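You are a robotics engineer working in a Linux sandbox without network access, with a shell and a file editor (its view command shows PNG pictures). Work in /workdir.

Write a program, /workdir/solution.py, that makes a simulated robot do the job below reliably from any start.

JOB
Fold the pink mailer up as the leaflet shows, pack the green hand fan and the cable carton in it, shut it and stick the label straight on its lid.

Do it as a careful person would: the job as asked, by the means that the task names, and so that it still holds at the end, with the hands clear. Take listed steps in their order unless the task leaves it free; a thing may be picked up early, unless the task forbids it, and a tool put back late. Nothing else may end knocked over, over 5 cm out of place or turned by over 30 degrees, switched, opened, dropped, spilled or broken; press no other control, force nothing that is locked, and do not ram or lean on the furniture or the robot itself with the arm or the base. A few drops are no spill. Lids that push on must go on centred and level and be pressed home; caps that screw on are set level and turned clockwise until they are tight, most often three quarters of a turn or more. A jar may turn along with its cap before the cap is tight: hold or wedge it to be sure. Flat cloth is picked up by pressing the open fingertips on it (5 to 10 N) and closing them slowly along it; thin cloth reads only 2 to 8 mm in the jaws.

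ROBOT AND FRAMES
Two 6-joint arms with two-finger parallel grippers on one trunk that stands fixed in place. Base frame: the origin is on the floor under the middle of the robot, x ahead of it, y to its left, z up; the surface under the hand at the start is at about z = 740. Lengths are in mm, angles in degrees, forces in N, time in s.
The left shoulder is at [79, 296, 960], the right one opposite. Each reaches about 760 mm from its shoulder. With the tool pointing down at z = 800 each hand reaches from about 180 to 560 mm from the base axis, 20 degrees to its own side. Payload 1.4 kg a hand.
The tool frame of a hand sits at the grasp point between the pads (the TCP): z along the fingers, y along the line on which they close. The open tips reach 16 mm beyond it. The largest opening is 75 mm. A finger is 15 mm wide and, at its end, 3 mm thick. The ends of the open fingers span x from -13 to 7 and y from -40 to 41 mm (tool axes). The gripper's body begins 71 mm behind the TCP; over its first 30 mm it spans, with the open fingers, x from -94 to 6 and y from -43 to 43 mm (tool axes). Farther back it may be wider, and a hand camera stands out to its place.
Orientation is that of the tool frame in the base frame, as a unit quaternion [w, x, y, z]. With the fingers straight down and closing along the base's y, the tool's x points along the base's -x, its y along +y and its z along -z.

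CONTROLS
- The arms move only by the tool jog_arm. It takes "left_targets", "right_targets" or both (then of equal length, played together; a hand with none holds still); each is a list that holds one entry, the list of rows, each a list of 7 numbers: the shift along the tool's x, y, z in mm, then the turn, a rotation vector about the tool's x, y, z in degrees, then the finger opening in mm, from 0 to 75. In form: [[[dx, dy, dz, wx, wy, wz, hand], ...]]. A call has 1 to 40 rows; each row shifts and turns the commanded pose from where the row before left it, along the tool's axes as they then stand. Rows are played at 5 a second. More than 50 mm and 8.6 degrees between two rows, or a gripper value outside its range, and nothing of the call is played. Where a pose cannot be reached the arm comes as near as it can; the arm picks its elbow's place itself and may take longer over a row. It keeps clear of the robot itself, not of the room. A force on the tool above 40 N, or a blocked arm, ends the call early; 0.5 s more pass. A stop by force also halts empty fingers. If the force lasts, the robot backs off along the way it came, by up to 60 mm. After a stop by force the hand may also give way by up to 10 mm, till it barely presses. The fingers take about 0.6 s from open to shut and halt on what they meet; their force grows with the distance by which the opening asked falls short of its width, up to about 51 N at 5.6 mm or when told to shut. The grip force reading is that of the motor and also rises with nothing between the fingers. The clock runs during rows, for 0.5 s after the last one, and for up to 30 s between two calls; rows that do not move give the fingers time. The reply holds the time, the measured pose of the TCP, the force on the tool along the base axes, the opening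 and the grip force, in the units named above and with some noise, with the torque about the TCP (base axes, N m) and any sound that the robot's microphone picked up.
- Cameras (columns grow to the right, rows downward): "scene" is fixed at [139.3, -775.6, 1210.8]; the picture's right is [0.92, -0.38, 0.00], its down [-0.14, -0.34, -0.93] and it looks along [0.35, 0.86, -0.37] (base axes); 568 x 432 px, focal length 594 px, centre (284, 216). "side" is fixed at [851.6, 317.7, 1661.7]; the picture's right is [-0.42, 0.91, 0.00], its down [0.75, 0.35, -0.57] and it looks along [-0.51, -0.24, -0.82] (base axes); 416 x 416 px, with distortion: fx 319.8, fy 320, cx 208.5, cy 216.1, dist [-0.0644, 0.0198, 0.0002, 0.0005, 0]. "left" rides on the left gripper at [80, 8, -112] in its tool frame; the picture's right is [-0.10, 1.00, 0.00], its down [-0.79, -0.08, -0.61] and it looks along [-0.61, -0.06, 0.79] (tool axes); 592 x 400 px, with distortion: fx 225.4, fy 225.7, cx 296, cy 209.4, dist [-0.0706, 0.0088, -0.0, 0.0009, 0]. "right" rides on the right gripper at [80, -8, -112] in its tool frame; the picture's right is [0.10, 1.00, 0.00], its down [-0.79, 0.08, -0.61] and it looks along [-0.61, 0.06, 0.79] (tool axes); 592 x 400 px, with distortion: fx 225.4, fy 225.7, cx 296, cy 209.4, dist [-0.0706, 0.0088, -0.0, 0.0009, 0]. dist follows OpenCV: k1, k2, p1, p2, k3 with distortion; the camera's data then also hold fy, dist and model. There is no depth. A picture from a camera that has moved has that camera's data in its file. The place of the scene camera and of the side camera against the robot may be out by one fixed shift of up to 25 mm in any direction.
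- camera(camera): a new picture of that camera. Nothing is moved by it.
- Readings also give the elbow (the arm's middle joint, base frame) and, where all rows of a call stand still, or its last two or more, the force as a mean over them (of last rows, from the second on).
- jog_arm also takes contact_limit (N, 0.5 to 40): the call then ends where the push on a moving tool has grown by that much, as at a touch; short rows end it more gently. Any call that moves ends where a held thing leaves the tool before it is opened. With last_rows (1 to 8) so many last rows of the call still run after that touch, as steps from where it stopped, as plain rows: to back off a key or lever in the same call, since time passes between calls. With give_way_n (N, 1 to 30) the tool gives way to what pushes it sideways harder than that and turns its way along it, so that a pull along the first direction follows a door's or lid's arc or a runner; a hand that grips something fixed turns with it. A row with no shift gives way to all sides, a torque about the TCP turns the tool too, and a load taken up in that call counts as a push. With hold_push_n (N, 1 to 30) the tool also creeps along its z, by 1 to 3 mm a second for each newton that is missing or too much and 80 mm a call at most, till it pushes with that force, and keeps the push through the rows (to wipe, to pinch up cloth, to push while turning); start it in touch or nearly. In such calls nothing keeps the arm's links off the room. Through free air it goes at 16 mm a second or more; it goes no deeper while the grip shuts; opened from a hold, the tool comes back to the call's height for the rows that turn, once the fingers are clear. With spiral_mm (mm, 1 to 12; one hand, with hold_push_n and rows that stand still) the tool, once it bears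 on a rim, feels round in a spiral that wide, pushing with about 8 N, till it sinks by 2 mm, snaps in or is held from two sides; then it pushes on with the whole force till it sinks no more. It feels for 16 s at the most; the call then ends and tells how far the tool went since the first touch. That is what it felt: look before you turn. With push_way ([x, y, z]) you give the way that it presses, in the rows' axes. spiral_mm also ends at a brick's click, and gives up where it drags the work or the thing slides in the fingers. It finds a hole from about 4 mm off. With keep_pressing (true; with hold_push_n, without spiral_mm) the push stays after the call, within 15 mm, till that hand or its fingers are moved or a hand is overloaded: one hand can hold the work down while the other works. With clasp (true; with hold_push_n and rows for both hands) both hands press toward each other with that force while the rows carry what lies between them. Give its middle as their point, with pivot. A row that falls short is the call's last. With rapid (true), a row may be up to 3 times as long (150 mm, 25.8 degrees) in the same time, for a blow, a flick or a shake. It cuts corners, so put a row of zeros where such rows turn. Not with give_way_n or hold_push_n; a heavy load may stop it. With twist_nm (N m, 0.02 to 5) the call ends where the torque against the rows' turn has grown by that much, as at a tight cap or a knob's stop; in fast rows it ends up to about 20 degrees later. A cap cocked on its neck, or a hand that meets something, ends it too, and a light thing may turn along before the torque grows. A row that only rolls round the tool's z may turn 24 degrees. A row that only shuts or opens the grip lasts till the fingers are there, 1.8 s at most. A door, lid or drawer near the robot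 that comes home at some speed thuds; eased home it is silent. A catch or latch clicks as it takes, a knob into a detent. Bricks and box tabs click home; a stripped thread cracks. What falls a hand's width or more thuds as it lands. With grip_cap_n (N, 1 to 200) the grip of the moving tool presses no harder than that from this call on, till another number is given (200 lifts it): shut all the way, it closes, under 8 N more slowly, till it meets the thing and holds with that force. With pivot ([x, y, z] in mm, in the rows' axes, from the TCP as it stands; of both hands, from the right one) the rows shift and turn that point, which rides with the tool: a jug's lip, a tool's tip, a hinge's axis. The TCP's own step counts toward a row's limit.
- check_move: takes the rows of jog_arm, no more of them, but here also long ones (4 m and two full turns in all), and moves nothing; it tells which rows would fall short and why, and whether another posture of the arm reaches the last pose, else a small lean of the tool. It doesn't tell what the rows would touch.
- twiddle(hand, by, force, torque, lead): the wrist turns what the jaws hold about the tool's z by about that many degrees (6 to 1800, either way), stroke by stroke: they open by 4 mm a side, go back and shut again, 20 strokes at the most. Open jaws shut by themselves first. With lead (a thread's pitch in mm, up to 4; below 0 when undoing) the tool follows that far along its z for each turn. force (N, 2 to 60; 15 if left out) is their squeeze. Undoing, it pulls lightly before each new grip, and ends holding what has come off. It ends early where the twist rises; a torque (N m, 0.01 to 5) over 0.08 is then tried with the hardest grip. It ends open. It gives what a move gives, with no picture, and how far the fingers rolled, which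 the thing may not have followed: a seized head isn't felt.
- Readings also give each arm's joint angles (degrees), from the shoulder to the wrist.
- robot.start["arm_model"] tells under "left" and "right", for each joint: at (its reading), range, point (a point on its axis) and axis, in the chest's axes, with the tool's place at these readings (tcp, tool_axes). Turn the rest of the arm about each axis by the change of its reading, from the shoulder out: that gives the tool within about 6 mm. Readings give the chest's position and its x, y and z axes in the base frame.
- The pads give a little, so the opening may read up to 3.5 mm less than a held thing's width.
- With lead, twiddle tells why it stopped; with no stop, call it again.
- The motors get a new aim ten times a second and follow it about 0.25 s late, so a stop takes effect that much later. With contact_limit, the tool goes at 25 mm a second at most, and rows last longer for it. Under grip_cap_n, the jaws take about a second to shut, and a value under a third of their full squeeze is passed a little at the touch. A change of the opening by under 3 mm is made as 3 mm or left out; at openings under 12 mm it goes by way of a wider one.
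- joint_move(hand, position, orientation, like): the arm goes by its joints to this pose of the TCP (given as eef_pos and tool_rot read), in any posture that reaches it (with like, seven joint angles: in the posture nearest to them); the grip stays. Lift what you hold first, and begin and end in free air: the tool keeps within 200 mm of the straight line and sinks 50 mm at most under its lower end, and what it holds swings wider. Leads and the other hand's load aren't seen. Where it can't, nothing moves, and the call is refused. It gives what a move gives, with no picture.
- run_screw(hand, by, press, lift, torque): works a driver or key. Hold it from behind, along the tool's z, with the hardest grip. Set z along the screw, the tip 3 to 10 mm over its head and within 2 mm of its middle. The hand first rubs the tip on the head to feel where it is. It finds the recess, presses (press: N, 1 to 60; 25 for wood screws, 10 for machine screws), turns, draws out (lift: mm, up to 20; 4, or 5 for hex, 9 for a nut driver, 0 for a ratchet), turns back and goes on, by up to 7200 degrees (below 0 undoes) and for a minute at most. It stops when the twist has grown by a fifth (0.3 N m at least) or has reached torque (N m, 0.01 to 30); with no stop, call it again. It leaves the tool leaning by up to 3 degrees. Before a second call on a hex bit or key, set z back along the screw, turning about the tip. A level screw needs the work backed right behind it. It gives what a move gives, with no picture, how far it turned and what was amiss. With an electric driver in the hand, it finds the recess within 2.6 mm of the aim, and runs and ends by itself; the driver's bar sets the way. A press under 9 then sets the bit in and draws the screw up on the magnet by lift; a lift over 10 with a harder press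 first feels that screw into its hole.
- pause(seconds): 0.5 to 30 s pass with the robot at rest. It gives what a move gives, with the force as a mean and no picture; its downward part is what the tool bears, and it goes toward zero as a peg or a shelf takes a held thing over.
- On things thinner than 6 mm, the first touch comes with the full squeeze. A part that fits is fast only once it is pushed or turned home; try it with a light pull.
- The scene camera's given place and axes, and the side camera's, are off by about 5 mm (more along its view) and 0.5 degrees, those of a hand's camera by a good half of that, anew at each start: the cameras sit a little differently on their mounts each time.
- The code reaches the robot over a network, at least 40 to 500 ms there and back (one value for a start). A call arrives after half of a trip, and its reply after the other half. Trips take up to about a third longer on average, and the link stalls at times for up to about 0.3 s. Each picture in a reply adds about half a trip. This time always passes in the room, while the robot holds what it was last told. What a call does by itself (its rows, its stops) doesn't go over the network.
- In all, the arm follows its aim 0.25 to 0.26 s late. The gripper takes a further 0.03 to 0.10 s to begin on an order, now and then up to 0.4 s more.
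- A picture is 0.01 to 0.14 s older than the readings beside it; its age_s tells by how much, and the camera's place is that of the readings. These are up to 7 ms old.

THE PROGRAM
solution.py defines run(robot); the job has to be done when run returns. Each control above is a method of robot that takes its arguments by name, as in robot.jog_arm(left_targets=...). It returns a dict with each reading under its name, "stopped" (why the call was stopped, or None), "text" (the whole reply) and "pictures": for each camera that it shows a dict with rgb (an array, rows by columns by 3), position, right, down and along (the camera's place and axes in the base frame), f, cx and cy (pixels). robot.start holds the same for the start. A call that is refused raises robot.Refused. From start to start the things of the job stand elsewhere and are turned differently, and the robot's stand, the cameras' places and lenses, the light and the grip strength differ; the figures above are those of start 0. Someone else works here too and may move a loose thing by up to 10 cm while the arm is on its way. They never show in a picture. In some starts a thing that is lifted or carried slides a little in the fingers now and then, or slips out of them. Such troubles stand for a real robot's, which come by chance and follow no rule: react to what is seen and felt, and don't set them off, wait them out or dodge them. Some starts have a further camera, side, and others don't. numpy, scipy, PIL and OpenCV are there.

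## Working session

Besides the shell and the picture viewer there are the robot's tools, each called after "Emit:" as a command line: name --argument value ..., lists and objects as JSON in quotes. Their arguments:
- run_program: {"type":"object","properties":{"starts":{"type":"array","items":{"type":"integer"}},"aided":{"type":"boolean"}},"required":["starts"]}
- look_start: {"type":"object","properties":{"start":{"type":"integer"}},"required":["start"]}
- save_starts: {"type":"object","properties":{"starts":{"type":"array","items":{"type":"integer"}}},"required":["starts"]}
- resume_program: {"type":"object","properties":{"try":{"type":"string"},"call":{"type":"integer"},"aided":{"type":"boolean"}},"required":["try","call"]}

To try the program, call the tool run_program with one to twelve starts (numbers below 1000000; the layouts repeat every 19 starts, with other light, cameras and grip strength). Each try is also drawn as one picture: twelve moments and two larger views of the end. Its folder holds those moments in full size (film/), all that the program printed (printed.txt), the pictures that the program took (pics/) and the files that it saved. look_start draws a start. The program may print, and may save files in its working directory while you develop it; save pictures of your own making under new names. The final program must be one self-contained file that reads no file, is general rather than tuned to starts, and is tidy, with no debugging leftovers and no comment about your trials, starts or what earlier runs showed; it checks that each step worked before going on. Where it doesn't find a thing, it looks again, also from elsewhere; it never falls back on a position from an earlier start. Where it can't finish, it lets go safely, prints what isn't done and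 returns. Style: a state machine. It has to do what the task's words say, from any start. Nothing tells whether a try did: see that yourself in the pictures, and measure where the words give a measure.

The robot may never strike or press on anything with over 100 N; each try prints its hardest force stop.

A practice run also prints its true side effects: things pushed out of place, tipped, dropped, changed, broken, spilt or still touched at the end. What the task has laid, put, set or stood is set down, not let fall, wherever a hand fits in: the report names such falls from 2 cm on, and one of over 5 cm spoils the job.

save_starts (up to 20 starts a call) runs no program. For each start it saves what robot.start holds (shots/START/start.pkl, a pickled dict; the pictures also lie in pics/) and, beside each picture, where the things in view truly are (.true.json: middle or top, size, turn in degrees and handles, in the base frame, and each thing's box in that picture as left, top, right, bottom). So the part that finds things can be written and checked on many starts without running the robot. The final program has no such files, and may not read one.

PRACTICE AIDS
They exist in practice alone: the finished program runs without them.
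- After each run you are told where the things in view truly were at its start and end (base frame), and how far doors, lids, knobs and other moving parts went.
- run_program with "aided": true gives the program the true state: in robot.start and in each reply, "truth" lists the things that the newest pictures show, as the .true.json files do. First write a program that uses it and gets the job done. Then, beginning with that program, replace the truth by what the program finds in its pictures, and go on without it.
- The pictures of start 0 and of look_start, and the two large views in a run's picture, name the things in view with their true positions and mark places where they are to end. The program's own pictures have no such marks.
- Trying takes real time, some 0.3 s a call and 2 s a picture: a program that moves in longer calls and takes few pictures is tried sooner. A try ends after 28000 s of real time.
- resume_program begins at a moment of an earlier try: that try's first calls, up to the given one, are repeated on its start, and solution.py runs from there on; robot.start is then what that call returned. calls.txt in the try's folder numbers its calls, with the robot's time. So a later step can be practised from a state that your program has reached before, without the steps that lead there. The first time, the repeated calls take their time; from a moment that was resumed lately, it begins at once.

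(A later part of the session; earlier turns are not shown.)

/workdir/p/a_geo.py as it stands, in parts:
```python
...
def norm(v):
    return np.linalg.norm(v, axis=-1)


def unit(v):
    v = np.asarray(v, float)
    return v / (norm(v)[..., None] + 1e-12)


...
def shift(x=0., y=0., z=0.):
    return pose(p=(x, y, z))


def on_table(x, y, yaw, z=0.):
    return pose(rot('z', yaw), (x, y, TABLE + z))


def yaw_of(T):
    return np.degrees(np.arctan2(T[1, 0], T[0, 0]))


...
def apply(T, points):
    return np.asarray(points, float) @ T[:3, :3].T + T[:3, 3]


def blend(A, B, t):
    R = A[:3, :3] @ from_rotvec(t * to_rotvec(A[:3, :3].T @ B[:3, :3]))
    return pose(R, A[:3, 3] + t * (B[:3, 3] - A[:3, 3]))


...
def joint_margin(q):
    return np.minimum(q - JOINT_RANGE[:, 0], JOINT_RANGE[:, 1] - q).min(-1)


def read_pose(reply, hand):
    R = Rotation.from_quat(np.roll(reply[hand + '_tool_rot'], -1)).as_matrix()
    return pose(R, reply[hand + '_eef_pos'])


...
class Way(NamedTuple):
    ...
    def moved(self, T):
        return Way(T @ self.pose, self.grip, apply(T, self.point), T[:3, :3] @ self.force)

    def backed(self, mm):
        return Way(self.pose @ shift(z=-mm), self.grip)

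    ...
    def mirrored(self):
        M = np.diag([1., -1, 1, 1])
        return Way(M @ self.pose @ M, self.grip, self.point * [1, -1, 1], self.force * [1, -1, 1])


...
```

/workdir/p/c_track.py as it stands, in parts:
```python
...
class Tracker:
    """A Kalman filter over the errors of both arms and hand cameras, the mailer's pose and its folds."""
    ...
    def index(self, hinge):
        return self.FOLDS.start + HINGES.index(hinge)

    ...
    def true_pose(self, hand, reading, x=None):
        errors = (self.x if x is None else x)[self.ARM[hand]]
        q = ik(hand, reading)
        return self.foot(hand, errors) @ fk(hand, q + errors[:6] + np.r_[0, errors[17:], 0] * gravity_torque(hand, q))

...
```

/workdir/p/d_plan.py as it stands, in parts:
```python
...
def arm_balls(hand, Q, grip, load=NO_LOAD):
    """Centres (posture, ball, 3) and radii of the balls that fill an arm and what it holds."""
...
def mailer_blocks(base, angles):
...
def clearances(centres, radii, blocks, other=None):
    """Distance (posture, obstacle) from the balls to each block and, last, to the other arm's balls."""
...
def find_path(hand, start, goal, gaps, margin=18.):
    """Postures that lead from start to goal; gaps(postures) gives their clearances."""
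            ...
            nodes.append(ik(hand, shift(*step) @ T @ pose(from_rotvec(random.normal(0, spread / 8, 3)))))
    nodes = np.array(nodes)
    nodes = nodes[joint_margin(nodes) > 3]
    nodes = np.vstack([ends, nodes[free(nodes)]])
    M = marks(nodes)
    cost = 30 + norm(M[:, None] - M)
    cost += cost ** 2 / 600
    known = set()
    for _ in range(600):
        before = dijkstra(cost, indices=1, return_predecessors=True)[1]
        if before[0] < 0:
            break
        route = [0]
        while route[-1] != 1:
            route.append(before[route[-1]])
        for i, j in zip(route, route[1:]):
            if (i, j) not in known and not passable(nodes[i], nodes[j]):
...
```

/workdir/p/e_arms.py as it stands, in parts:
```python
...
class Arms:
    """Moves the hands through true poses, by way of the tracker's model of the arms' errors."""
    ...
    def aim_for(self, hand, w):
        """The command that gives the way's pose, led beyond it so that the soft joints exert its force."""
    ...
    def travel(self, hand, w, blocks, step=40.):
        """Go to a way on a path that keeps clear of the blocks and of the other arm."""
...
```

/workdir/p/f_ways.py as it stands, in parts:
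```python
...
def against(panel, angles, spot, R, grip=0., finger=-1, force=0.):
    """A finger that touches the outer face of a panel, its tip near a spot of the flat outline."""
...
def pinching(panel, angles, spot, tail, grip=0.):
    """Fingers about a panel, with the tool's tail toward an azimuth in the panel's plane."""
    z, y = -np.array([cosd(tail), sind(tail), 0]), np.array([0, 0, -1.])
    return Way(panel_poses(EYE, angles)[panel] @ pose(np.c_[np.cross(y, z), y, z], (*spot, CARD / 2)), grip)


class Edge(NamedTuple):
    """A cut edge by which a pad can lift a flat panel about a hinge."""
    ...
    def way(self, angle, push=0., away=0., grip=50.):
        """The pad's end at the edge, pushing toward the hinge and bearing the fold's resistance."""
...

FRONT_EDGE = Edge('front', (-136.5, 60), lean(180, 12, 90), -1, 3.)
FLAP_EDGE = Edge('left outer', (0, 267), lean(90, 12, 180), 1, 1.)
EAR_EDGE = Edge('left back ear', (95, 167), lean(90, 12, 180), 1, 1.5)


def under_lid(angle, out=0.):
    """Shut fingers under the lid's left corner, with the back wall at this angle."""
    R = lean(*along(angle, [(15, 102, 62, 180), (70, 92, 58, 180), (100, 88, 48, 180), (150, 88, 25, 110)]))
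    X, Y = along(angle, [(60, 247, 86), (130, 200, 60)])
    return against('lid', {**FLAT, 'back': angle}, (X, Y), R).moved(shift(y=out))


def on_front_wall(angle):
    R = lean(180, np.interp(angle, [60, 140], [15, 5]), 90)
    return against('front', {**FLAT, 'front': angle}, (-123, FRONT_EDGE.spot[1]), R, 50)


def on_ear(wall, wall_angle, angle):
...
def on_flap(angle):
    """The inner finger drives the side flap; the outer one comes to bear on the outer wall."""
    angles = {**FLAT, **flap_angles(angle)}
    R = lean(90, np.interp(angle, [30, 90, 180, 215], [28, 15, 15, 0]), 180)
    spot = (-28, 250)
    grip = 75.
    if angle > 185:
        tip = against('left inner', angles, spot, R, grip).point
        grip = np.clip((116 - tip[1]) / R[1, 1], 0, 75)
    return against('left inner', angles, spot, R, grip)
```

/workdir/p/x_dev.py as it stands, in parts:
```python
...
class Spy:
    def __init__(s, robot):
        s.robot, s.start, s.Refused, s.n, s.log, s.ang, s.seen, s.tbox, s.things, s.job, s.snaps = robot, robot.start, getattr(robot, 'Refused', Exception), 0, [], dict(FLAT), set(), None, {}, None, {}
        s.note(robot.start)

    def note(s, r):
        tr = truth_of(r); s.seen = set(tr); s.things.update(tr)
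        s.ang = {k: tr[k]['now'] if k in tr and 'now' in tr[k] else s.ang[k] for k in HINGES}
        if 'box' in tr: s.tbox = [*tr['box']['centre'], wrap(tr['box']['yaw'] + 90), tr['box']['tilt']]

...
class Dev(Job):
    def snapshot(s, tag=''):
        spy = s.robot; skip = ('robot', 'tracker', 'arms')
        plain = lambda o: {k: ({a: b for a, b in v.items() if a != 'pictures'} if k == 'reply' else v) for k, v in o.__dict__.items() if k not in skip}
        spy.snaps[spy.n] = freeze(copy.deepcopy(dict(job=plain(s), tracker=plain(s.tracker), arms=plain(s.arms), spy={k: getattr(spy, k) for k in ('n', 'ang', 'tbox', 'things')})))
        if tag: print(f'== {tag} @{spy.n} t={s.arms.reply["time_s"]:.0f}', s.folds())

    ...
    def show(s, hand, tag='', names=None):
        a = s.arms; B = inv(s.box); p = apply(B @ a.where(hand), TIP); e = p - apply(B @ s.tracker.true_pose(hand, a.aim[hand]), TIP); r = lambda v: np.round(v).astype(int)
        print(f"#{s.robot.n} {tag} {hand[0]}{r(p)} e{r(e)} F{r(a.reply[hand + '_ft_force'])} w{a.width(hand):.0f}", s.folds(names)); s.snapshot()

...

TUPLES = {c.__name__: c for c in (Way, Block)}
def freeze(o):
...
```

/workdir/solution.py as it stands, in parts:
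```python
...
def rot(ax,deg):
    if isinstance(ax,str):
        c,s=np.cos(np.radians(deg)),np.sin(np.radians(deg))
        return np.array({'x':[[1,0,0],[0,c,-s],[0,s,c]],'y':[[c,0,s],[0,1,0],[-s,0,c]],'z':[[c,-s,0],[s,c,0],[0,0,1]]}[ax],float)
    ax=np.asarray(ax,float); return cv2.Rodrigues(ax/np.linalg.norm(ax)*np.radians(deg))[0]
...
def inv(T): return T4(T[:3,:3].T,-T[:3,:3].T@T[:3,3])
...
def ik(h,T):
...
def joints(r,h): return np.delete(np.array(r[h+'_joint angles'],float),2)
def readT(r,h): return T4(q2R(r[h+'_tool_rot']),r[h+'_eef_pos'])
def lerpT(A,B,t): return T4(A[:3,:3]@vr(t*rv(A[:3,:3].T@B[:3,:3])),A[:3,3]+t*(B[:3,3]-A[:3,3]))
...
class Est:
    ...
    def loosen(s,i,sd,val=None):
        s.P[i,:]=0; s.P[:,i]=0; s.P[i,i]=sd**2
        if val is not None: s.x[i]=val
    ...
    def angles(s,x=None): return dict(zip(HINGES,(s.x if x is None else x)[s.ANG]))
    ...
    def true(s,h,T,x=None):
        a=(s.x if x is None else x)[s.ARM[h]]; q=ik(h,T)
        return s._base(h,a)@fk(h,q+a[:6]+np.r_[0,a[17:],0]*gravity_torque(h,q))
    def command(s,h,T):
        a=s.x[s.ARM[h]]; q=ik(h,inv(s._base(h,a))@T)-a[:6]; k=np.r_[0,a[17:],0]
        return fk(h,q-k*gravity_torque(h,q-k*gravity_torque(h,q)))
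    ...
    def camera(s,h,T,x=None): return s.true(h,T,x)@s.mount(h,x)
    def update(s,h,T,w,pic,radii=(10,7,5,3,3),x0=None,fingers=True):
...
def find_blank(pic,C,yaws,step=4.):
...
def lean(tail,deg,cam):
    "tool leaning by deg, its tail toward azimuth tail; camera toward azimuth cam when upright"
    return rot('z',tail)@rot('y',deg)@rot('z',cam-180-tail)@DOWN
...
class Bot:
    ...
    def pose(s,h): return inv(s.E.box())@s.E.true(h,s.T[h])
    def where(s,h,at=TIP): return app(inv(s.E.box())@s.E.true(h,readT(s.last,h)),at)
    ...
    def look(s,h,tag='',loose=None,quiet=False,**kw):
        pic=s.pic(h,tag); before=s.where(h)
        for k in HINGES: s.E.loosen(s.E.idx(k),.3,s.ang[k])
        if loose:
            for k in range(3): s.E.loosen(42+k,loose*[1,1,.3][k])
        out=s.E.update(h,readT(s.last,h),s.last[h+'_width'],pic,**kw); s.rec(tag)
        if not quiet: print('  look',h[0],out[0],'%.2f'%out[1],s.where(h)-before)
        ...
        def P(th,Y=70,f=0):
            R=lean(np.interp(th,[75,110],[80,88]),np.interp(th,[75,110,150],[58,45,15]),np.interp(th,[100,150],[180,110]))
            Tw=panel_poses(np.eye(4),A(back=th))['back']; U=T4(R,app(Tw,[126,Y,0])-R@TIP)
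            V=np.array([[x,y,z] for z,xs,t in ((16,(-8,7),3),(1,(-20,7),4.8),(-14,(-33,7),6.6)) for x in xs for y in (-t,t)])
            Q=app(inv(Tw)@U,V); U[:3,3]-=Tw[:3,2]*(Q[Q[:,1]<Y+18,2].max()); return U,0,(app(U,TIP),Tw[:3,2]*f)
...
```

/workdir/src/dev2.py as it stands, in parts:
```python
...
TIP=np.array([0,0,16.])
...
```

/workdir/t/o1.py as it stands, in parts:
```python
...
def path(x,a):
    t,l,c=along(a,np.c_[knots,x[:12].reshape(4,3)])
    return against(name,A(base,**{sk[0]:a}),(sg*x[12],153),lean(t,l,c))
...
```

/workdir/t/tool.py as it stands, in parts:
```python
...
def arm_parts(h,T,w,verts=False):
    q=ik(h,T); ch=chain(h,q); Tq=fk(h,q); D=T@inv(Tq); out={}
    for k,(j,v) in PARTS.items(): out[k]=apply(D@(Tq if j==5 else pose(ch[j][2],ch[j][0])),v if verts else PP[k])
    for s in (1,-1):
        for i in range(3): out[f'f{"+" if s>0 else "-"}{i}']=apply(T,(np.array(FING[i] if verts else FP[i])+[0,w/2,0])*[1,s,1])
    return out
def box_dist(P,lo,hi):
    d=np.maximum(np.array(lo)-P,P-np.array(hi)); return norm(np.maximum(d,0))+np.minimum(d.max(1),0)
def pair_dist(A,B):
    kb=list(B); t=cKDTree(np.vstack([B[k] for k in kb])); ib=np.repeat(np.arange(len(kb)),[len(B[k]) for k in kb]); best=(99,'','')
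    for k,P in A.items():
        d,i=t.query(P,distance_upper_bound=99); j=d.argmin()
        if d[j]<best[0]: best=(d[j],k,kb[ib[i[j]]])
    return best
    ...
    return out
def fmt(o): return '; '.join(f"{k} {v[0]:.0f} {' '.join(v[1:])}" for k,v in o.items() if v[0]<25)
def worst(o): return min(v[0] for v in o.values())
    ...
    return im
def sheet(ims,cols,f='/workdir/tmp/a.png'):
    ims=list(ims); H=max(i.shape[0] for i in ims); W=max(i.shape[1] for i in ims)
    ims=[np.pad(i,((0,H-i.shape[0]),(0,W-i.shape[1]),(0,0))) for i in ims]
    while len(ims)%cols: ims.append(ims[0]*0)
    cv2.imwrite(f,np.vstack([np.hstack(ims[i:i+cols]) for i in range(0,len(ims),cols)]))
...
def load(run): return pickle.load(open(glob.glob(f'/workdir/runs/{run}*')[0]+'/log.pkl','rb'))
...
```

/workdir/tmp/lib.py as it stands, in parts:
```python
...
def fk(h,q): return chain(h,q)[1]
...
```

```bash
cd /workdir; python3 - <<'E'
s=open('p/f_ways.py').read()
s=s.replace("""FRONT_EDGE = Edge('front', (-136.5, 60), lean(180, 12, 90), -1, 3.)
FLAP_EDGE = Edge('left outer', (0, 267), lean(90, 12, 180), 1, 1.)
EAR_EDGE = Edge('left back ear', (95, 167), lean(90, 12, 180), 1, 1.5)
""","""WING_EDGE = Edge('left wing', (203, 168), rot('y', -8) @ lean(90, 12, 180), 1, 1.7)
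FRONT_EDGE = Edge('front', (-136.5, 70), lean(180, 11, 90), -1, 3.)
FLAP_EDGE = Edge('left outer', (0, 267), lean(90, 12, 180), 1, 1.)
HOLD_LID = way((195, 85, CARD), lean(130, 32, 180), force=(0, 0, -22))
HOLD_BASE = way((-20, 95, CARD), lean(105, 32, 170), force=(0, 0, -22))
HOLD_FLAP = way((0, 172, CARD), lean(95, 30, 180), force=(0, 0, -26))
""")
s=s.replace("""    R = lean(180, np.interp(angle, [60, 140], [15, 5]), 90)
    return against('front', {**FLAT, 'front': angle}, (-123, FRONT_EDGE.spot[1]), R, 50)
""","""    R = lean(180, np.interp(angle, [30, 90], [28, 18]), 90)
    return against('front', {**FLAT, 'front': angle}, (np.interp(angle, [30, 100], [-118, -124]), 50), R)
""")
s=s.replace("""    R = lean(90, np.interp(angle, [30, 90, 180, 215], [28, 15, 15, 0]), 180)
    spot = (-28, 250)
""","""    R = rot('y', np.interp(angle, [30, 120], [-10, -24])) @ lean(90, np.interp(angle, [30, 90, 180, 215], [28, 15, 15, 0]), 180)
    spot = (-10, 250)
""")
s=s.replace('''def under_lid(''','''def wing_pinch(angle, grip=0.):
    return pinching('left wing', {**FLAT, 'back': angle, 'left wing': 45}, (203, 144), 94, grip)


def under_lid(''')
open('p/f_ways.py','w').write(s)
E
cat > p/j_job.py <<'E'

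# ---------------------------------------------------------------- the job

class Job:
    def __init__(self, robot):
        self.robot = robot
        self.tracker = Tracker(robot.start)
        self.arms = Arms(robot, self.tracker)
        self.holding = dict.fromkeys(HANDS)

    @property
    def box(self):
        return self.tracker.box()

    def angle(self, hinge):
        return self.tracker.angles()[hinge]

    def obstacles(self):
        return FURNITURE + mailer_blocks(self.box, self.tracker.angles())

    def placed(self, hand, w):
        """A way of the left hand in the mailer's frame, as it is for this hand in the room."""
        return (w if hand == 'left' else w.mirrored()).moved(self.box)

    def goto(self, hand, w):
        self.arms.travel(hand, self.placed(hand, w), self.obstacles())

    def do(self, hand, ways, step=12.):
        self.arms.follow({hand: [self.placed(hand, w) for w in ways]}, step)

    def hold(self, hand, w):
        """Press the mailer down with shut fingers."""
        if self.holding[hand] is w:
            return
        self.let_go(hand)
        self.goto(hand, Way(shift(z=25) @ w.pose))
        self.do(hand, [Way(shift(z=-1) @ w.pose), w], 10)
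        self.holding[hand] = w
        self.show(hand, 'hold', '')  # dev

    def let_go(self, hand):
        if self.holding[hand] is not None:
            here = Way(self.arms.where(hand))
            self.arms.follow({hand: [here, here.moved(shift(z=30))]})
            self.holding[hand] = None

    def calibrate(self):
        tracker, start = self.tracker, self.robot.start
        for hand in HANDS:
            pic, reading = start['pictures'][hand], read_pose(start, hand)
            found = find_blank(pic, tracker.camera(hand, reading))
            if hand == 'left':
                for i, spread in enumerate((30, 30, 5)):
                    tracker.loosen(tracker.BOX.start + i, spread, found[i])
            tracker.update(hand, reading, 75, pic, (16, 12, 8, 5, 3, 3), found)
        self.bias = tracker.x[42:45] - np.array(self.robot.tbox)[[0, 1, 3]]; self.bias[2] = 0  # dev
        for w in (way((0, 150, 110), lean(90, 40, 180), 75), way((40, 170, 90), lean(0, 5, 100), 75),
                  way((-30, 110, 90), lean(90, 10, 140), 75)):
            for hand in HANDS:
                self.goto(hand, w)
                self.look(hand)

    def drag(self, goal, spot=215.):
        """Slide the mailer to a pose under two fingertips."""
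        touch = way((0, spot, CARD), lean(120, 15, 110))
        for hand in HANDS:
            self.let_go(hand)
            self.goto(hand, touch.moved(shift(z=28)))
            self.look(hand)
        start = self.box
        fingers = {h: self.placed(h, touch) for h in HANDS}
        ways = {h: [w.moved(shift(z=-1))] for h, w in fingers.items()}
        for t in np.linspace(0, 1, 6):
            for hand, w in fingers.items():
                there = w.moved(blend(start, goal, t) @ inv(start))
                heading = unit(apply(goal @ inv(start), w.point) - w.point)
                ways[hand].append(there._replace(force=(3.5 if t else 0) * heading + [0, 0, -4]))
        self.arms.follow(ways, 9)
        self.arms.follow({h: [Way(self.arms.where(h)), Way(shift(z=30) @ self.arms.where(h))] for h in HANDS})
        for hand in HANDS:
            self.look(hand)
        self.show('left', 'drag', '')  # dev

    def lift_edge(self, hand, edge, top):
        """Press a pad against a cut edge and carry the panel up by it."""
        self.goto(hand, Way(shift(z=28) @ edge.way(0, away=8).pose, 50))
        self.look(hand)
        ways = [Way(shift(z=12) @ edge.way(0, away=6).pose, 50), edge.way(0, away=5), edge.way(0, push=9)]
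        self.do(hand, ways, 8)
        self.show(hand, 'edge', '')  # dev
        self.do(hand, [edge.way(a, np.interp(a, [15, 45, 70], [9, 4, 2])) for a in np.linspace(2, top, 12)], 8)
        self.show(hand, 'lifted')  # dev
        back = [edge.way(.6 * top, 1), Way(edge.way(.4 * top, away=18).pose, 50)]
        self.do(hand, back + [back[-1].moved(shift(z=25))])
        self.look(hand)
        self.show(hand, 'off')  # dev

    def raise_back_wall(self):
        pinch = wing_pinch(0)
        low = lambda Y, z: way((204, Y, z), pinch.pose[:3, :3], 40, pad(40, 1))
        self.goto('left', low(186, 25))
        self.look('left')
        self.do('left', [low(180, 2), low(132, 2), low(121, 12)], 10)
        self.show('left', 'under')  # dev
        self.do('left', [Way(pinch.pose @ shift(y=1.5 - grip / 2), grip) for grip in (30, 20, 10)] + [pinch] * 3)
        self.show('left', 'pinch')  # dev
        self.do('left', [wing_pinch(a) for a in (15, 30, 45, 60, 70)])
        self.show('left', 'raised')  # dev
        self.do('left', [wing_pinch(50), wing_pinch(32)] + [wing_pinch(32, 40)] * 3 + [wing_pinch(32, 40).backed(55)])
        self.look('left')
        self.show('left', 'off')  # dev

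    def crease_back_wall(self):
        rest = self.angle('back')
        self.goto('left', under_lid(rest - 12, 105))
        self.do('left', [under_lid(rest - 12)] + [under_lid(a) for a in np.arange(40, 161, 15)], 15)
        self.show('left', 'over')  # dev
        self.do('left', [under_lid(a) for a in (140, 125, 110, 95, 80, 62)] + [under_lid(62, 105)], 15)
        self.look('left')
        self.show('left', 'off')  # dev

    def crease_front_wall(self):
        rest = self.angle('front')
        start = on_front_wall(rest)
        self.goto('left', start.moved(shift(-22, 0, 5)))
        self.do('left', [on_front_wall(a) for a in np.linspace(rest, 150, 10)])
        self.show('left', 'over')  # dev
        self.do('left', [on_front_wall(a) for a in (135, 120, 100, 80, 55)] + [on_front_wall(55).moved(shift(-10, 0, 40))])
        self.look('left')
        self.show('left', 'off')  # dev

    def fold_ear(self, hand, wall):
        wall_angle, rest = self.angle(wall), self.angle(f'{hand} {wall} ear')
        start = on_ear(wall, wall_angle, rest - 18)
        self.goto(hand, start.backed(35))
        self.look(hand)
        self.do(hand, [on_ear(wall, wall_angle, a) for a in np.linspace(rest - 18, 165, 13)])
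        self.show(hand, 'ear')  # dev
        back = [on_ear(wall, wall_angle, a) for a in (145, 125, 105, 85, 62)]
        self.do(hand, back + [back[-1].backed(45)])
        self.look(hand)
        self.show(hand, 'off')  # dev

    def roll_side(self, hand):
        rest = self.angle(f'{hand} outer') + self.angle(f'{hand} top') / 2 + self.angle(f'{hand} inner') / 2
        self.goto(hand, on_flap(rest).moved(shift(0, 25, 5)))
        self.look(hand)
        for stop in (90, 180, 215, 250, 270):
            self.do(hand, [on_flap(a) for a in np.linspace(rest, stop, int((stop - rest) / 9) + 2)], 10)
            self.robot.camera(camera=hand); self.show(hand, f'flap {stop}')  # dev
            rest = stop

E
cat > t/dry.py <<'E'
import sys,pickle,os
sys.path.insert(0,'/workdir/t'); import tool as T, numpy as np, time
g={'__name__':'sol'}; exec(compile(open('/workdir/solution.py').read(),'solution.py','exec'),g); g['DRY']=True; worst={}
class Fake:
    def __init__(s): s.start=pickle.load(open('/workdir/shots/%s/start.pkl'%os.environ.get('S','2'),'rb')); s.t=0
    def __getattr__(s,k):
        def call(**kw):
            j=s.job; r=dict(s.start,stopped=None,text='time: 0',truth=[]); s.t+=.5+.2*max([len(v[0]) for a,v in kw.items() if a.endswith('targets')],default=0); r['time_s']=s.t
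            for h in T.HANDS:
                A=s.last.get(h,j.arms.aim[h]); r[h+'_eef_pos']=A[:3,3]; r[h+'_tool_rot']=np.roll(T.Rotation.from_matrix(A[:3,:3]).as_quat(),1); r[h+'_width']=j.arms.grip[h]
            return r
        return call
fake=Fake(); fake.last={}
init=g['Dev'].__init__
def init2(s,r):
    fake.job=s; r.tbox=r.tbox or [318,-10,741,-2,0]; init(s,r)
g['Dev'].__init__=init2
follow=g['Arms'].follow; play=g['Arms'].play; travel=g['Arms'].travel
def follow2(s,ways,*a,**k):
    f=sys._getframe(1)
    while f.f_code.co_name in('do','follow2'): f=f.f_back
    w=worst.setdefault(f.f_code.co_name,dict(lim=(99,),hand=(99,),plate=(99,),table=(99,)))
    for i in range(min(map(len,ways.values()))):
        for h in ways: s_.true[h]=(ways[h][i].pose,ways[h][i].grip)
        A={h:T.arm_parts(h,*s_.true.get(h,(s.where(h),s.grip[h]))) for h in T.HANDS}; w['hand']=min(w['hand'],T.pair_dist(A['left'],A['right']))
        for h in ways:
            q=T.ik(h,s.aim_for(h,ways[h][i])); w['lim']=min(w['lim'],(T.joint_margin(q),h[0],str(q.round())))
            w['plate']=min(w['plate'],*[(T.box_dist(P,(-200,-450,870),(150,450,920)).min(),h[0],k) for k,P in A[h].items()])
            w['table']=min(w['table'],*[(P[:,2].min()-740,h[0],k) for k,P in A[h].items() if k[-1]!='0'])
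    for h in ways: fake.last[h]=s.tracker.command(h,ways[h][-1].pose)
    follow(s,ways,*a,**k)
def travel2(s,h,w,*a,**k):
    fake.last.pop(h,0); s_.true.pop(h,0); t=time.time(); travel(s,h,w,*a,**k)
    if time.time()-t>3: print('slow plan %.0f s'%(time.time()-t),sys._getframe(2).f_code.co_name)
class s_: true={}
g['Arms'].follow=follow2; g['Arms'].travel=travel2
D=g['Dev']; D.look=lambda s,*a,**k:None; D.show=lambda s,*a,**k:None; D.snapshot=lambda s,*a:None
def after(name,f):
    if not hasattr(D,name): return
    old=getattr(D,name)
    def new(s,*a,**k):
        out=old(s,*a,**k)
        for key,v in f(*a,**k).items():
            if key=='box': s.tracker.x[42:45]=v[0,3],v[1,3],T.yaw_of(v)
            else: s.tracker.x[s.tracker.index(key)]=v
        return out
    setattr(D,name,new)
after('drag',lambda goal,*a,**k:{'box':goal}); after('lift_edge',lambda h,e,top:{e.hinge.replace('left',h):.55*(top-9)})
after('raise_back_wall',lambda:{'back':30}); after('crease_back_wall',lambda:{'back':75}); after('crease_front_wall',lambda:{'front':73})
after('fold_ear',lambda h,w:{f'{h} {w} ear':80}); after('roll_side',lambda h,*a:{f'{h} outer':90,f'{h} top':90,f'{h} inner':90})
try: g['run'](fake); print('dry done, t=%.0f'%fake.t)
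finally:
    for t,w in worst.items():
        bad=[f"{k} {v[0]:.0f} {' '.join(v[1:])}" for k,v in w.items() if v[0]<dict(lim=4,hand=15,plate=12,table=4)[k]]
        if bad: print(repr(t),'; '.join(bad))
E
cat > b.sh <<'E'
# usage: sh b.sh [nodry] < experiment.py   (defines RESUME and experiment(j))
cd /workdir; cat > p/y_exp.py; cat p/[a-y]_*.py > solution.py; [ "$1" = nodry ] || python3 t/dry.py 2>&1 | tail -14
E
sh b.sh <<'E'
RESUME=None
def experiment(j):
    j.calibrate(); j.snapshot('cal')
    j.drag(on_table(330,20,0))
    j.hold('right',HOLD_LID); j.lift_edge('left',WING_EDGE,50); j.snapshot('wing')
    j.hold('right',HOLD_FLAP); j.raise_back_wall(); j.snapshot('raised'); j.crease_back_wall(); j.snapshot('back')
    j.drag(on_table(390,20,0))
    j.hold('right',HOLD_BASE); j.lift_edge('left',FRONT_EDGE,70); j.snapshot('front0')
    j.hold('right',HOLD_FLAP); j.crease_front_wall(); j.snapshot('front')
    j.fold_ear('left','back'); j.fold_ear('left','front'); j.snapshot('left ears')
    j.hold('left',HOLD_FLAP); j.let_go('right'); j.fold_ear('right','back'); j.fold_ear('right','front'); j.snapshot('ears')
    j.lift_edge('right',FLAP_EDGE,70); j.roll_side('right')
E
```

```text
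TROUBLE 45 no free way for the left arm ['experiment', 'new', 'fold_ear', 'goto', 'travel2', 'travel', 'find_path']
dry done, t=130
'crease_front_wall' plate 4 l barrel
```

```bash
cd /workdir/t; cat > o2.py <<'E'
from tool import *
ang=A(back=75,front=73); B=on_table(390,20,0); bl=FURNITURE+mailer_blocks(B,ang)
for a in (-18,-10,0):
  for back in (0,35,70,110):
    w=on_ear('back',75,a).backed(back).moved(B); q=ik('left',w.pose); g=clearances(*arm_balls('left',q,0),bl)[0]; print(a,back,q.round(),joint_margin(q).round(),np.sort(g)[:3],np.argsort(g)[:3])
w=Way(on_front_wall(55).pose).moved(shift(-10,0,40)).moved(B); q=ik('left',w.pose); g=clearances(*arm_balls('left',q,0),bl)[0]; print(q.round(),np.sort(g)[:3],np.argsort(g)[:3])
E
python3 o2.py
```

```text
-18 0 [ -1.  47. 110. -14.  39.  17.] 37.0 [ 6.8  7.4 29.3] [10  8  0]
-18 35 [ -5.  42. 113.  -8.  37.  12.] 35.0 [12.8 24.5 46.8] [ 8 10  0]
-18 70 [ -9.  38. 114.  -1.  35.   6.] 33.0 [25.5 31.5 64.3] [ 8 10  0]
-18 110 [-14.  34. 114.  10.  33.  -2.] 31.0 [57.9 60.  81.6] [10  8 13]
-10 0 [ -2.  45. 112. -14.  39.  16.] 37.0 [ 6.7 14.5 31.5] [ 8 10  0]
-10 35 [ -6.  41. 114.  -8.  36.  11.] 34.0 [ 9.7 28.3 49. ] [ 8 10  0]
-10 70 [-10.  36. 115.   1.  34.   4.] 32.0 [32.2 36.8 65.1] [ 8 10 13]
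-10 110 [-16.  33. 115.  12.  32.  -4.] 30.0 [66.7 68.6 83.5] [10  8 13]
0 0 [ -3.  43. 115. -14.  38.  15.] 36.0 [ 1.4 19.1 34.9] [ 8 10  0]
0 35 [ -7.  38. 117.  -7.  36.   9.] 34.0 [10.6 27.9 50.8] [ 8 10 11]
0 70 [-12.  34. 118.   2.  34.   2.] 32.0 [41.2 43.5 66.9] [ 8 10 13]
0 110 [-17.  31. 117.  14.  32.  -7.] 30.0 [76.7 78.9 86.9] [10  8 13]
[ 62.  16. 125.  28. 111. -30.] [28.4 47.2 62.3] [3 1 7]
```

```bash
cd /workdir/t; cat > o2.py <<'E'
from tool import *
import tool,time
ang=A(back=75,front=73); B=on_table(390,20,0); bl=FURNITURE+mailer_blocks(B,ang)
other=arm_balls('right',ik('right',B@HOLD_FLAP.mirrored().pose),0); calls=[0,0]
def gaps(Q): calls[0]+=1; calls[1]+=len(Q); return clearances(*arm_balls('left',Q,0),bl,other)
q0=ik('left',Way(on_front_wall(55).pose).moved(shift(-10,0,40)).moved(B).pose); print(np.sort(gaps(q0[None])[0])[:4])
for back in (35,80):
    q1=ik('left',on_ear('back',75,-18).backed(back).moved(B).pose); t=time.time(); calls[:]=0,0
    try: p=find_path('left',q0,q1,gaps); print([apply(inv(B)@fk('left',q),TIP).round() for q in p])
    except Trouble as e: print(e)
    print(calls,time.time()-t)
E
python3 o2.py
```

```text
[28.4 47.2 62.3 83.6]
[array([-113.,   50.,   84.]), array([-82.,  62., 118.]), array([ 33., 170.,  76.]), array([ 84., 198.,  71.]), array([101., 168.,  51.])]
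[596, 11887] 3.9253664016723633
[array([-113.,   50.,   84.]), array([-104.,   64.,   98.]), array([-29., 139., 103.]), array([ 82., 202.,  73.])]
[72, 1685] 0.6093204021453857
```

```bash
cd /workdir; python3 - <<'E'
s=open('p/d_plan.py').read()
s=s.replace("range(600)","range(1500)")
open('p/d_plan.py','w').write(s)
s=open('p/j_job.py').read()
s=s.replace("""        self.goto(hand, start.backed(35))
        self.look(hand)
""","""        self.goto(hand, start.backed(70))
        self.look(hand)
""").replace("back + [back[-1].backed(45)]","back + [back[-1].backed(70)]").replace("[on_front_wall(55).moved(shift(-10, 0, 40))]","[on_front_wall(55).moved(shift(0, 0, 45))]").replace("start.moved(shift(-22, 0, 5))","start.moved(shift(-14, 0, 8))")
open('p/j_job.py','w').write(s)
s=open('p/f_ways.py').read()
s=s.replace("np.interp(angle, [30, 90], [28, 18])","np.interp(angle, [30, 90], [24, 18])")
open('p/f_ways.py','w').write(s)
E
cp p/y_exp.py tmp/e.py; sh b.sh < tmp/e.py
```

```text
dry done, t=231
```

Emit:
run_program --starts '[2]' --aided true

```text
start 2: the program ran to its end; ended at 40 s after 22 calls; force stops 0; side effects: none; picture: runs/030_start2/film.png
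truly, at the start (base frame, mm): pink mailer middle [318.0, -10.0, 741.0], turned -92.0 degrees; green hand fan middle [248.0, 391.0, 761.0], turned -166.0 degrees; pink mailer inside top [322.0, -10.0, 743.0], turned -92.0 degrees; cable carton middle [532.0, 304.0, 749.0], turned -173.0 degrees; label middle [503.0, -377.0, 815.0], turned -97.0 degrees; pink mailer left inner wall middle [325.0, 222.0, 741.0], turned to 0.0 degrees (shut 90.0, open 0.0); pink mailer left wall top middle [324.0, 182.0, 741.0], turned to 0.0 degrees (shut 90.0, open 0.0); pink mailer left outer wall middle [322.0, 141.0, 741.0], turned to 0.0 degrees (shut 90.0, open 0.0); pink mailer left back ear middle [420.0, 125.0, 741.0], turned to 0.0 degrees (shut 90.0, open 0.0); pink mailer right front ear middle [216.0, -144.0, 741.0], turned to -0.0 degrees (shut 90.0, open 0.0); pink mailer right outer wall middle [313.0, -160.0, 741.0], turned to -0.0 degrees (shut 90.0, open 0.0); pink mailer left front ear middle [224.0, 131.0, 741.0], turned to -0.0 degrees (shut 90.0, open 0.0); pink mailer front wall middle [219.0, -7.0, 741.0], turned to 0.0 degrees (shut 90.0, open 0.0); pink mailer right wall top middle [312.0, -201.0, 741.0], turned to 0.0 degrees (shut 90.0, open 0.0); pink mailer right back ear middle [412.0, -150.0, 741.0], turned to 0.0 degrees (shut 90.0, open 0.0); pink mailer right inner wall middle [311.0, -242.0, 741.0], turned to 0.0 degrees (shut 90.0, open 0.0)
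truly, at the end (base frame, mm): pink mailer middle [331.0, 9.0, 742.0], turned -91.0 degrees; green hand fan middle [248.0, 391.0, 761.0], turned -166.0 degrees; pink mailer inside top [335.0, 9.0, 743.0], turned -91.0 degrees; cable carton middle [532.0, 304.0, 749.0], turned -173.0 degrees; label middle [503.0, -377.0, 815.0], turned -97.0 degrees; pink mailer right lid wing middle [526.0, -124.0, 742.0], turned to 0.2 degrees (shut 90.0, open 0.0); pink mailer left inner wall middle [333.0, 241.0, 742.0], turned to 0.1 degrees (shut 90.0, open 0.0); pink mailer left wall top middle [333.0, 200.0, 742.0], turned to -0.1 degrees (shut 90.0, open 0.0); pink mailer lid middle [527.0, 7.0, 742.0], turned to 0.0 degrees (shut 90.0, open 0.0); pink mailer left outer wall middle [333.0, 160.0, 742.0], turned to 0.0 degrees (shut 90.0, open 0.0); pink mailer right back ear middle [427.0, -130.0, 742.0], turned to 0.1 degrees (shut 90.0, open 0.0); pink mailer back wall middle [430.0, 8.0, 742.0], turned to -0.0 degrees (shut 90.0, open 0.0); pink mailer tuck flap middle [621.0, 6.0, 742.0], turned to 0.1 degrees (shut 90.0, open 0.0); pink mailer left back ear middle [430.0, 145.0, 742.0], turned to 0.0 degrees (shut 90.0, open 0.0); pink mailer left front ear middle [235.0, 147.0, 742.0], turned to 0.0 degrees (shut 90.0, open 0.0); pink mailer right outer wall middle [329.0, -142.0, 742.0], turned to 0.0 degrees (shut 90.0, open 0.0)
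truly, parts that move: pink mailer left inner wall turns from 90 (shut) to 0 (open) degrees: 0 at the start, 0 to 0.1 on the way, 0.1 at the end; pink mailer left wall top turns from 90 (shut) to 0 (open) degrees: 0 at the start, -0.1 to 0 on the way, -0.1 at the end; pink mailer left outer wall turns from 90 (shut) to 0 (open) degrees: 0 at the start, 0 to 0 on the way, 0 at the end; pink mailer left back ear turns from 90 (shut) to 0 (open) degrees: 0 at the start, 0 to 0 on the way, 0 at the end; pink mailer right front ear turns from 90 (shut) to 0 (open) degrees: -0 at the start, -0 to -0 on the way, 0 at the end; pink mailer right outer wall turns from 90 (shut) to 0 (open) degrees: -0 at the start, -0 to -0 on the way, 0 at the end; pink mailer left front ear turns from 90 (shut) to 0 (open) degrees: -0 at the start, -0 to -0 on the way, 0 at the end; pink mailer front wall turns from 90 (shut) to 0 (open) degrees: 0 at the start, 0 to 0 on the way, 0 at the end
== cal @12 t=19  box[318, -10, 741, -2, 0]
#20 drag l[  4 230  34] e[-3  1 -2] F[ 0  0 -2] w0  box[331, 8, 741, -1, 0]
  NOTE 22 ['stopped in row 18 (right hand): the arm was blocked (hand on something outside); the commanded pose is now the measured one']
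TROUBLE 22 the move was stopped: stopped in row 18 (right hand): the arm was blocked (hand on something outside); the commanded pose is now the measured one ['experiment', 'hold', 'do', 'follow', 'play']
== end @22 t=40  box[331, 9, 742, -1, 0]
```

```bash
cd /workdir/t; cat > o2.py <<'E'
from tool import *
L=load('030'); t=Tracker(pickle.load(open('/workdir/shots/2/start.pkl','rb')))
for l in L[-2:]:
    t.x=l['x']; print(l['n'],apply(inv(t.box())@t.true_pose('right',read_pose(l['r'],'right')),TIP),l['r']['right_ft_force'],l['r']['right_joint angles'])
class R: start=L[-1]['r']
a=Arms(R,t)
for nm,w in (('lid',HOLD_LID),('base',HOLD_BASE),('flap',HOLD_FLAP),('flap028',way((0,172,3),lean(90,30,180),force=(0,0,-28)))):
    w=w.mirrored().moved(t.box()); T0=a.aim_for('right',Way(w.pose)); T1=a.aim_for('right',w); print(nm,T1[:3,3]-T0[:3,3],norm(T1[:3,3]-T0[:3,3]).round(),ik('right',T1)-ik('right',T0))
E
python3 o2.py; cat ../runs/027_start2/printed.txt | cut -c1-150 | head
```

```text
21 [193.7 -85.1  30.7] [0.1, -0.2, -0.5] [19.0, 44.4, 0.0, 93.6, 8.7, 74.9, 20.5]
22 [198.  -79.4   9.3] [0.9, -0.2, 0.2] [19.1, 47.8, 0.0, 93.9, 3.7, 73.8, 21.0]
lid [-103.   -56.5  -91.6] 149.0 [ 0.   7.8  4.7 12.5  6.6 -2.2]
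base [-54.7 -58.5 -44.8] 92.0 [ 0.   4.8  3.   9.   9.4 -2.7]
flap [-35.2 -44.3 -42.2] 71.0 [ 0.   5.   2.6  1.  13.5 -3.3]
flap028 [-29.6 -47.1 -45.8] 72.0 [ 0.   5.3  2.6 -0.9 14.9 -3.5]
#39 flatten l[114 157  10] e[ 6 -1  7] F[0 0 2] w0 back=7 bearL=-0
#40 flatten l[105 158  57] e[-3  0 -3] F[ 4  0 -1] w0 back=14 bearL=10
#43 hold r[  -1 -175    0] e[22 45 39] F[ 1  1 26] w0
#46 under l[199 147  26] e[-2  4 -3] F[ 1  2 -1] w0 back=17 lid=-1 wingL=2
#47 60 l[151 146 107] e[ 3  3 -4] F[-1 -1  0] w0 back=17? lid=2 wingL=10 bearL=10 bearR=0 outerL=-0 [317.0, -14.0, 748.0, -1.0, 4]
#48 90 l[ 80 135 135] e[10  4 -5] F[ 6  2 -2] w0 back=17? lid=4 wingL=45 bearL=10 bearR=-1 outerL=-0 [317.0, -13.0, 746.0, -1.0, 2]
#49 110 l[ 20 117 134] e[-2  0  0] F[2 0 0] w0 back=17? lid=4? wingL=21 bearL=10 bearR=-1 outerL=0 [317.0, -13.0, 741.0, -1.0, 0]
#50 125 l[-12 108 121] e[-1  0  1] F[1 0 1] w0 back=17? lid=4? wingL=21? bearL=10 bearR=-1 outerL=0 [317.0, -13.0, 741.0, -1.0, 0]
#51 140 l[-41 104  96] e[-1 -1 -1] F[3 0 0] w0 back=17? lid=4? wingL=21? bearL=10 bearR=-1 outerL=0 [317.0, -13.0, 741.0, -1.0, 0]
#52 155 l[-61 104  66] e[ 1 -1  1] F[ 2 -2 -1] w0 back=17? lid=4? wingL=21? bearL=10 bearR=-1 outerL=0 [317.0, -13.0, 741.0, -1.0, 0]
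```

```bash
cd /workdir; python3 - <<'E'
s=open('p/f_ways.py').read()
s=s.replace("lean(130, 32, 180), force=(0, 0, -22)","lean(165, 15, 180), force=(0, 0, -16)").replace("lean(105, 32, 170), force=(0, 0, -22)","lean(115, 30, 170), force=(0, 0, -18)").replace("lean(95, 30, 180), force=(0, 0, -26)","lean(105, 26, 180), force=(0, 0, -25)")
open('p/f_ways.py','w').write(s)
s=open('p/j_job.py').read()
s=s.replace("""        self.arms.follow(ways, 9)
""","""        self.arms.follow(ways, 9)
        lag = {h: (ways[h][-1].point - apply(self.arms.where(h), TIP)) * [1, 1, 0] for h in HANDS}
        print('lag', lag)  # dev
        self.arms.follow({h: [ways[h][-1].moved(shift(*lag[h]))] for h in HANDS}, 6)
""")
open('p/j_job.py','w').write(s)
E
sed -i "s/^RESUME=None/RESUME=('030',20)/; /j.calibrate/d; /on_table(330/d" tmp/e.py; sh b.sh < tmp/e.py
```

```text
lag {'left': array([ 0., -0.,  0.]), 'right': array([0., 0., 0.])}
dry done, t=205
```

Emit:
resume_program --try "runs/030_start2" --call 20 --aided true

```text
start 2: the program crashed; ended at 32 s after 0 calls; force stops 0; side effects: none; picture: runs/031_start2/film.png
truly, at the start (base frame, mm): pink mailer middle [318.0, -10.0, 741.0], turned -92.0 degrees; green hand fan middle [248.0, 391.0, 761.0], turned -166.0 degrees; pink mailer inside top [322.0, -10.0, 743.0], turned -92.0 degrees; cable carton middle [532.0, 304.0, 749.0], turned -173.0 degrees; label middle [503.0, -377.0, 815.0], turned -97.0 degrees; pink mailer left inner wall middle [325.0, 222.0, 741.0], turned to 0.0 degrees (shut 90.0, open 0.0); pink mailer left wall top middle [324.0, 182.0, 741.0], turned to 0.0 degrees (shut 90.0, open 0.0); pink mailer left outer wall middle [322.0, 141.0, 741.0], turned to 0.0 degrees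 (shut 90.0, open 0.0); pink mailer left back ear middle [420.0, 125.0, 741.0], turned to 0.0 degrees (shut 90.0, open 0.0); pink mailer right front ear middle [216.0, -144.0, 741.0], turned to -0.0 degrees (shut 90.0, open 0.0); pink mailer right outer wall middle [313.0, -160.0, 741.0], turned to -0.0 degrees (shut 90.0, open 0.0); pink mailer left front ear middle [224.0, 131.0, 741.0], turned to -0.0 degrees (shut 90.0, open 0.0); pink mailer front wall middle [219.0, -7.0, 741.0], turned to 0.0 degrees (shut 90.0, open 0.0); pink mailer right wall top middle [312.0, -201.0, 741.0], turned to 0.0 degrees (shut 90.0, open 0.0); pink mailer right back ear middle [412.0, -150.0, 741.0], turned to 0.0 degrees (shut 90.0, open 0.0); pink mailer right inner wall middle [311.0, -242.0, 741.0], turned to 0.0 degrees (shut 90.0, open 0.0)
truly, at the end (base frame, mm): pink mailer middle [331.0, 8.0, 741.0], turned -91.0 degrees; green hand fan middle [248.0, 391.0, 761.0], turned -166.0 degrees; pink mailer inside top [335.0, 8.0, 743.0], turned -91.0 degrees; cable carton middle [532.0, 304.0, 749.0], turned -173.0 degrees; label middle [503.0, -377.0, 815.0], turned -97.0 degrees; pink mailer left inner wall middle [334.0, 240.0, 741.0], turned to 0.1 degrees (shut 90.0, open 0.0); pink mailer right wall top middle [329.0, -184.0, 742.0], turned to -0.2 degrees (shut 90.0, open 0.0); pink mailer right inner wall middle [328.0, -224.0, 742.0], turned to 0.2 degrees (shut 90.0, open 0.0); pink mailer left wall top middle [333.0, 200.0, 742.0], turned to -0.1 degrees (shut 90.0, open 0.0); pink mailer right outer wall middle [329.0, -143.0, 742.0], turned to 0.0 degrees (shut 90.0, open 0.0); pink mailer left outer wall middle [333.0, 159.0, 742.0], turned to 0.0 degrees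 (shut 90.0, open 0.0); pink mailer right back ear middle [427.0, -130.0, 742.0], turned to 0.0 degrees (shut 90.0, open 0.0); pink mailer right front ear middle [232.0, -128.0, 742.0], turned to 0.0 degrees (shut 90.0, open 0.0); pink mailer left back ear middle [430.0, 145.0, 742.0], turned to 0.0 degrees (shut 90.0, open 0.0); pink mailer left front ear middle [235.0, 147.0, 742.0], turned to 0.0 degrees (shut 90.0, open 0.0); pink mailer right lid wing middle [526.0, -124.0, 742.0], turned to 0.0 degrees (shut 90.0, open 0.0)
truly, parts that move: pink mailer left inner wall turns from 90 (shut) to 0 (open) degrees: 0 at the start, 0 to 0.1 on the way, 0.1 at the end; pink mailer left wall top turns from 90 (shut) to 0 (open) degrees: 0 at the start, -0.1 to 0 on the way, -0.1 at the end; pink mailer left outer wall turns from 90 (shut) to 0 (open) degrees: 0 at the start, 0 to 0 on the way, 0 at the end; pink mailer left back ear turns from 90 (shut) to 0 (open) degrees: 0 at the start, 0 to 0 on the way, 0 at the end; pink mailer right front ear turns from 90 (shut) to 0 (open) degrees: -0 at the start, -0 to -0 on the way, 0 at the end; pink mailer right outer wall turns from 90 (shut) to 0 (open) degrees: -0 at the start, -0 to -0 on the way, 0 at the end; pink mailer left front ear turns from 90 (shut) to 0 (open) degrees: -0 at the start, -0 to -0 on the way, 0 at the end; pink mailer front wall turns from 90 (shut) to 0 (open) degrees: 0 at the start, 0 to 0 on the way, 0 at the end
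Traceback (most recent call last):
  File "solution.py", line 1062, in run
    spy = Spy(robot); j = spy.job = Dev(spy)
                                    ~~~^^^^^
  File "solution.py", line 833, in __init__
    self.tracker = Tracker(robot.start)
                   ~~~~~~~^^^^^^^^^^^^^
  File "solution.py", line 407, in __init__
    self.mounts = {h: inv(read_pose(start, h)) @ camera_pose(start['pictures'][h]) for h in HANDS}
                                                             ~~~~~~~~~~~~~~~~~^^^
KeyError: 'left'
```

```bash
cd /workdir; python3 - <<'E'
s=open('p/x_dev.py').read()
s=s.replace("        s.note(robot.start)\n","        s.note(robot.start)\n        if RESUME: s.start = dict(s.start, pictures=pickle.load(open('/workdir/shots/2/start.pkl', 'rb'))['pictures'])\n")
open('p/x_dev.py','w').write(s)
E
sh b.sh nodry < tmp/e.py
```

```text
(no output)
```

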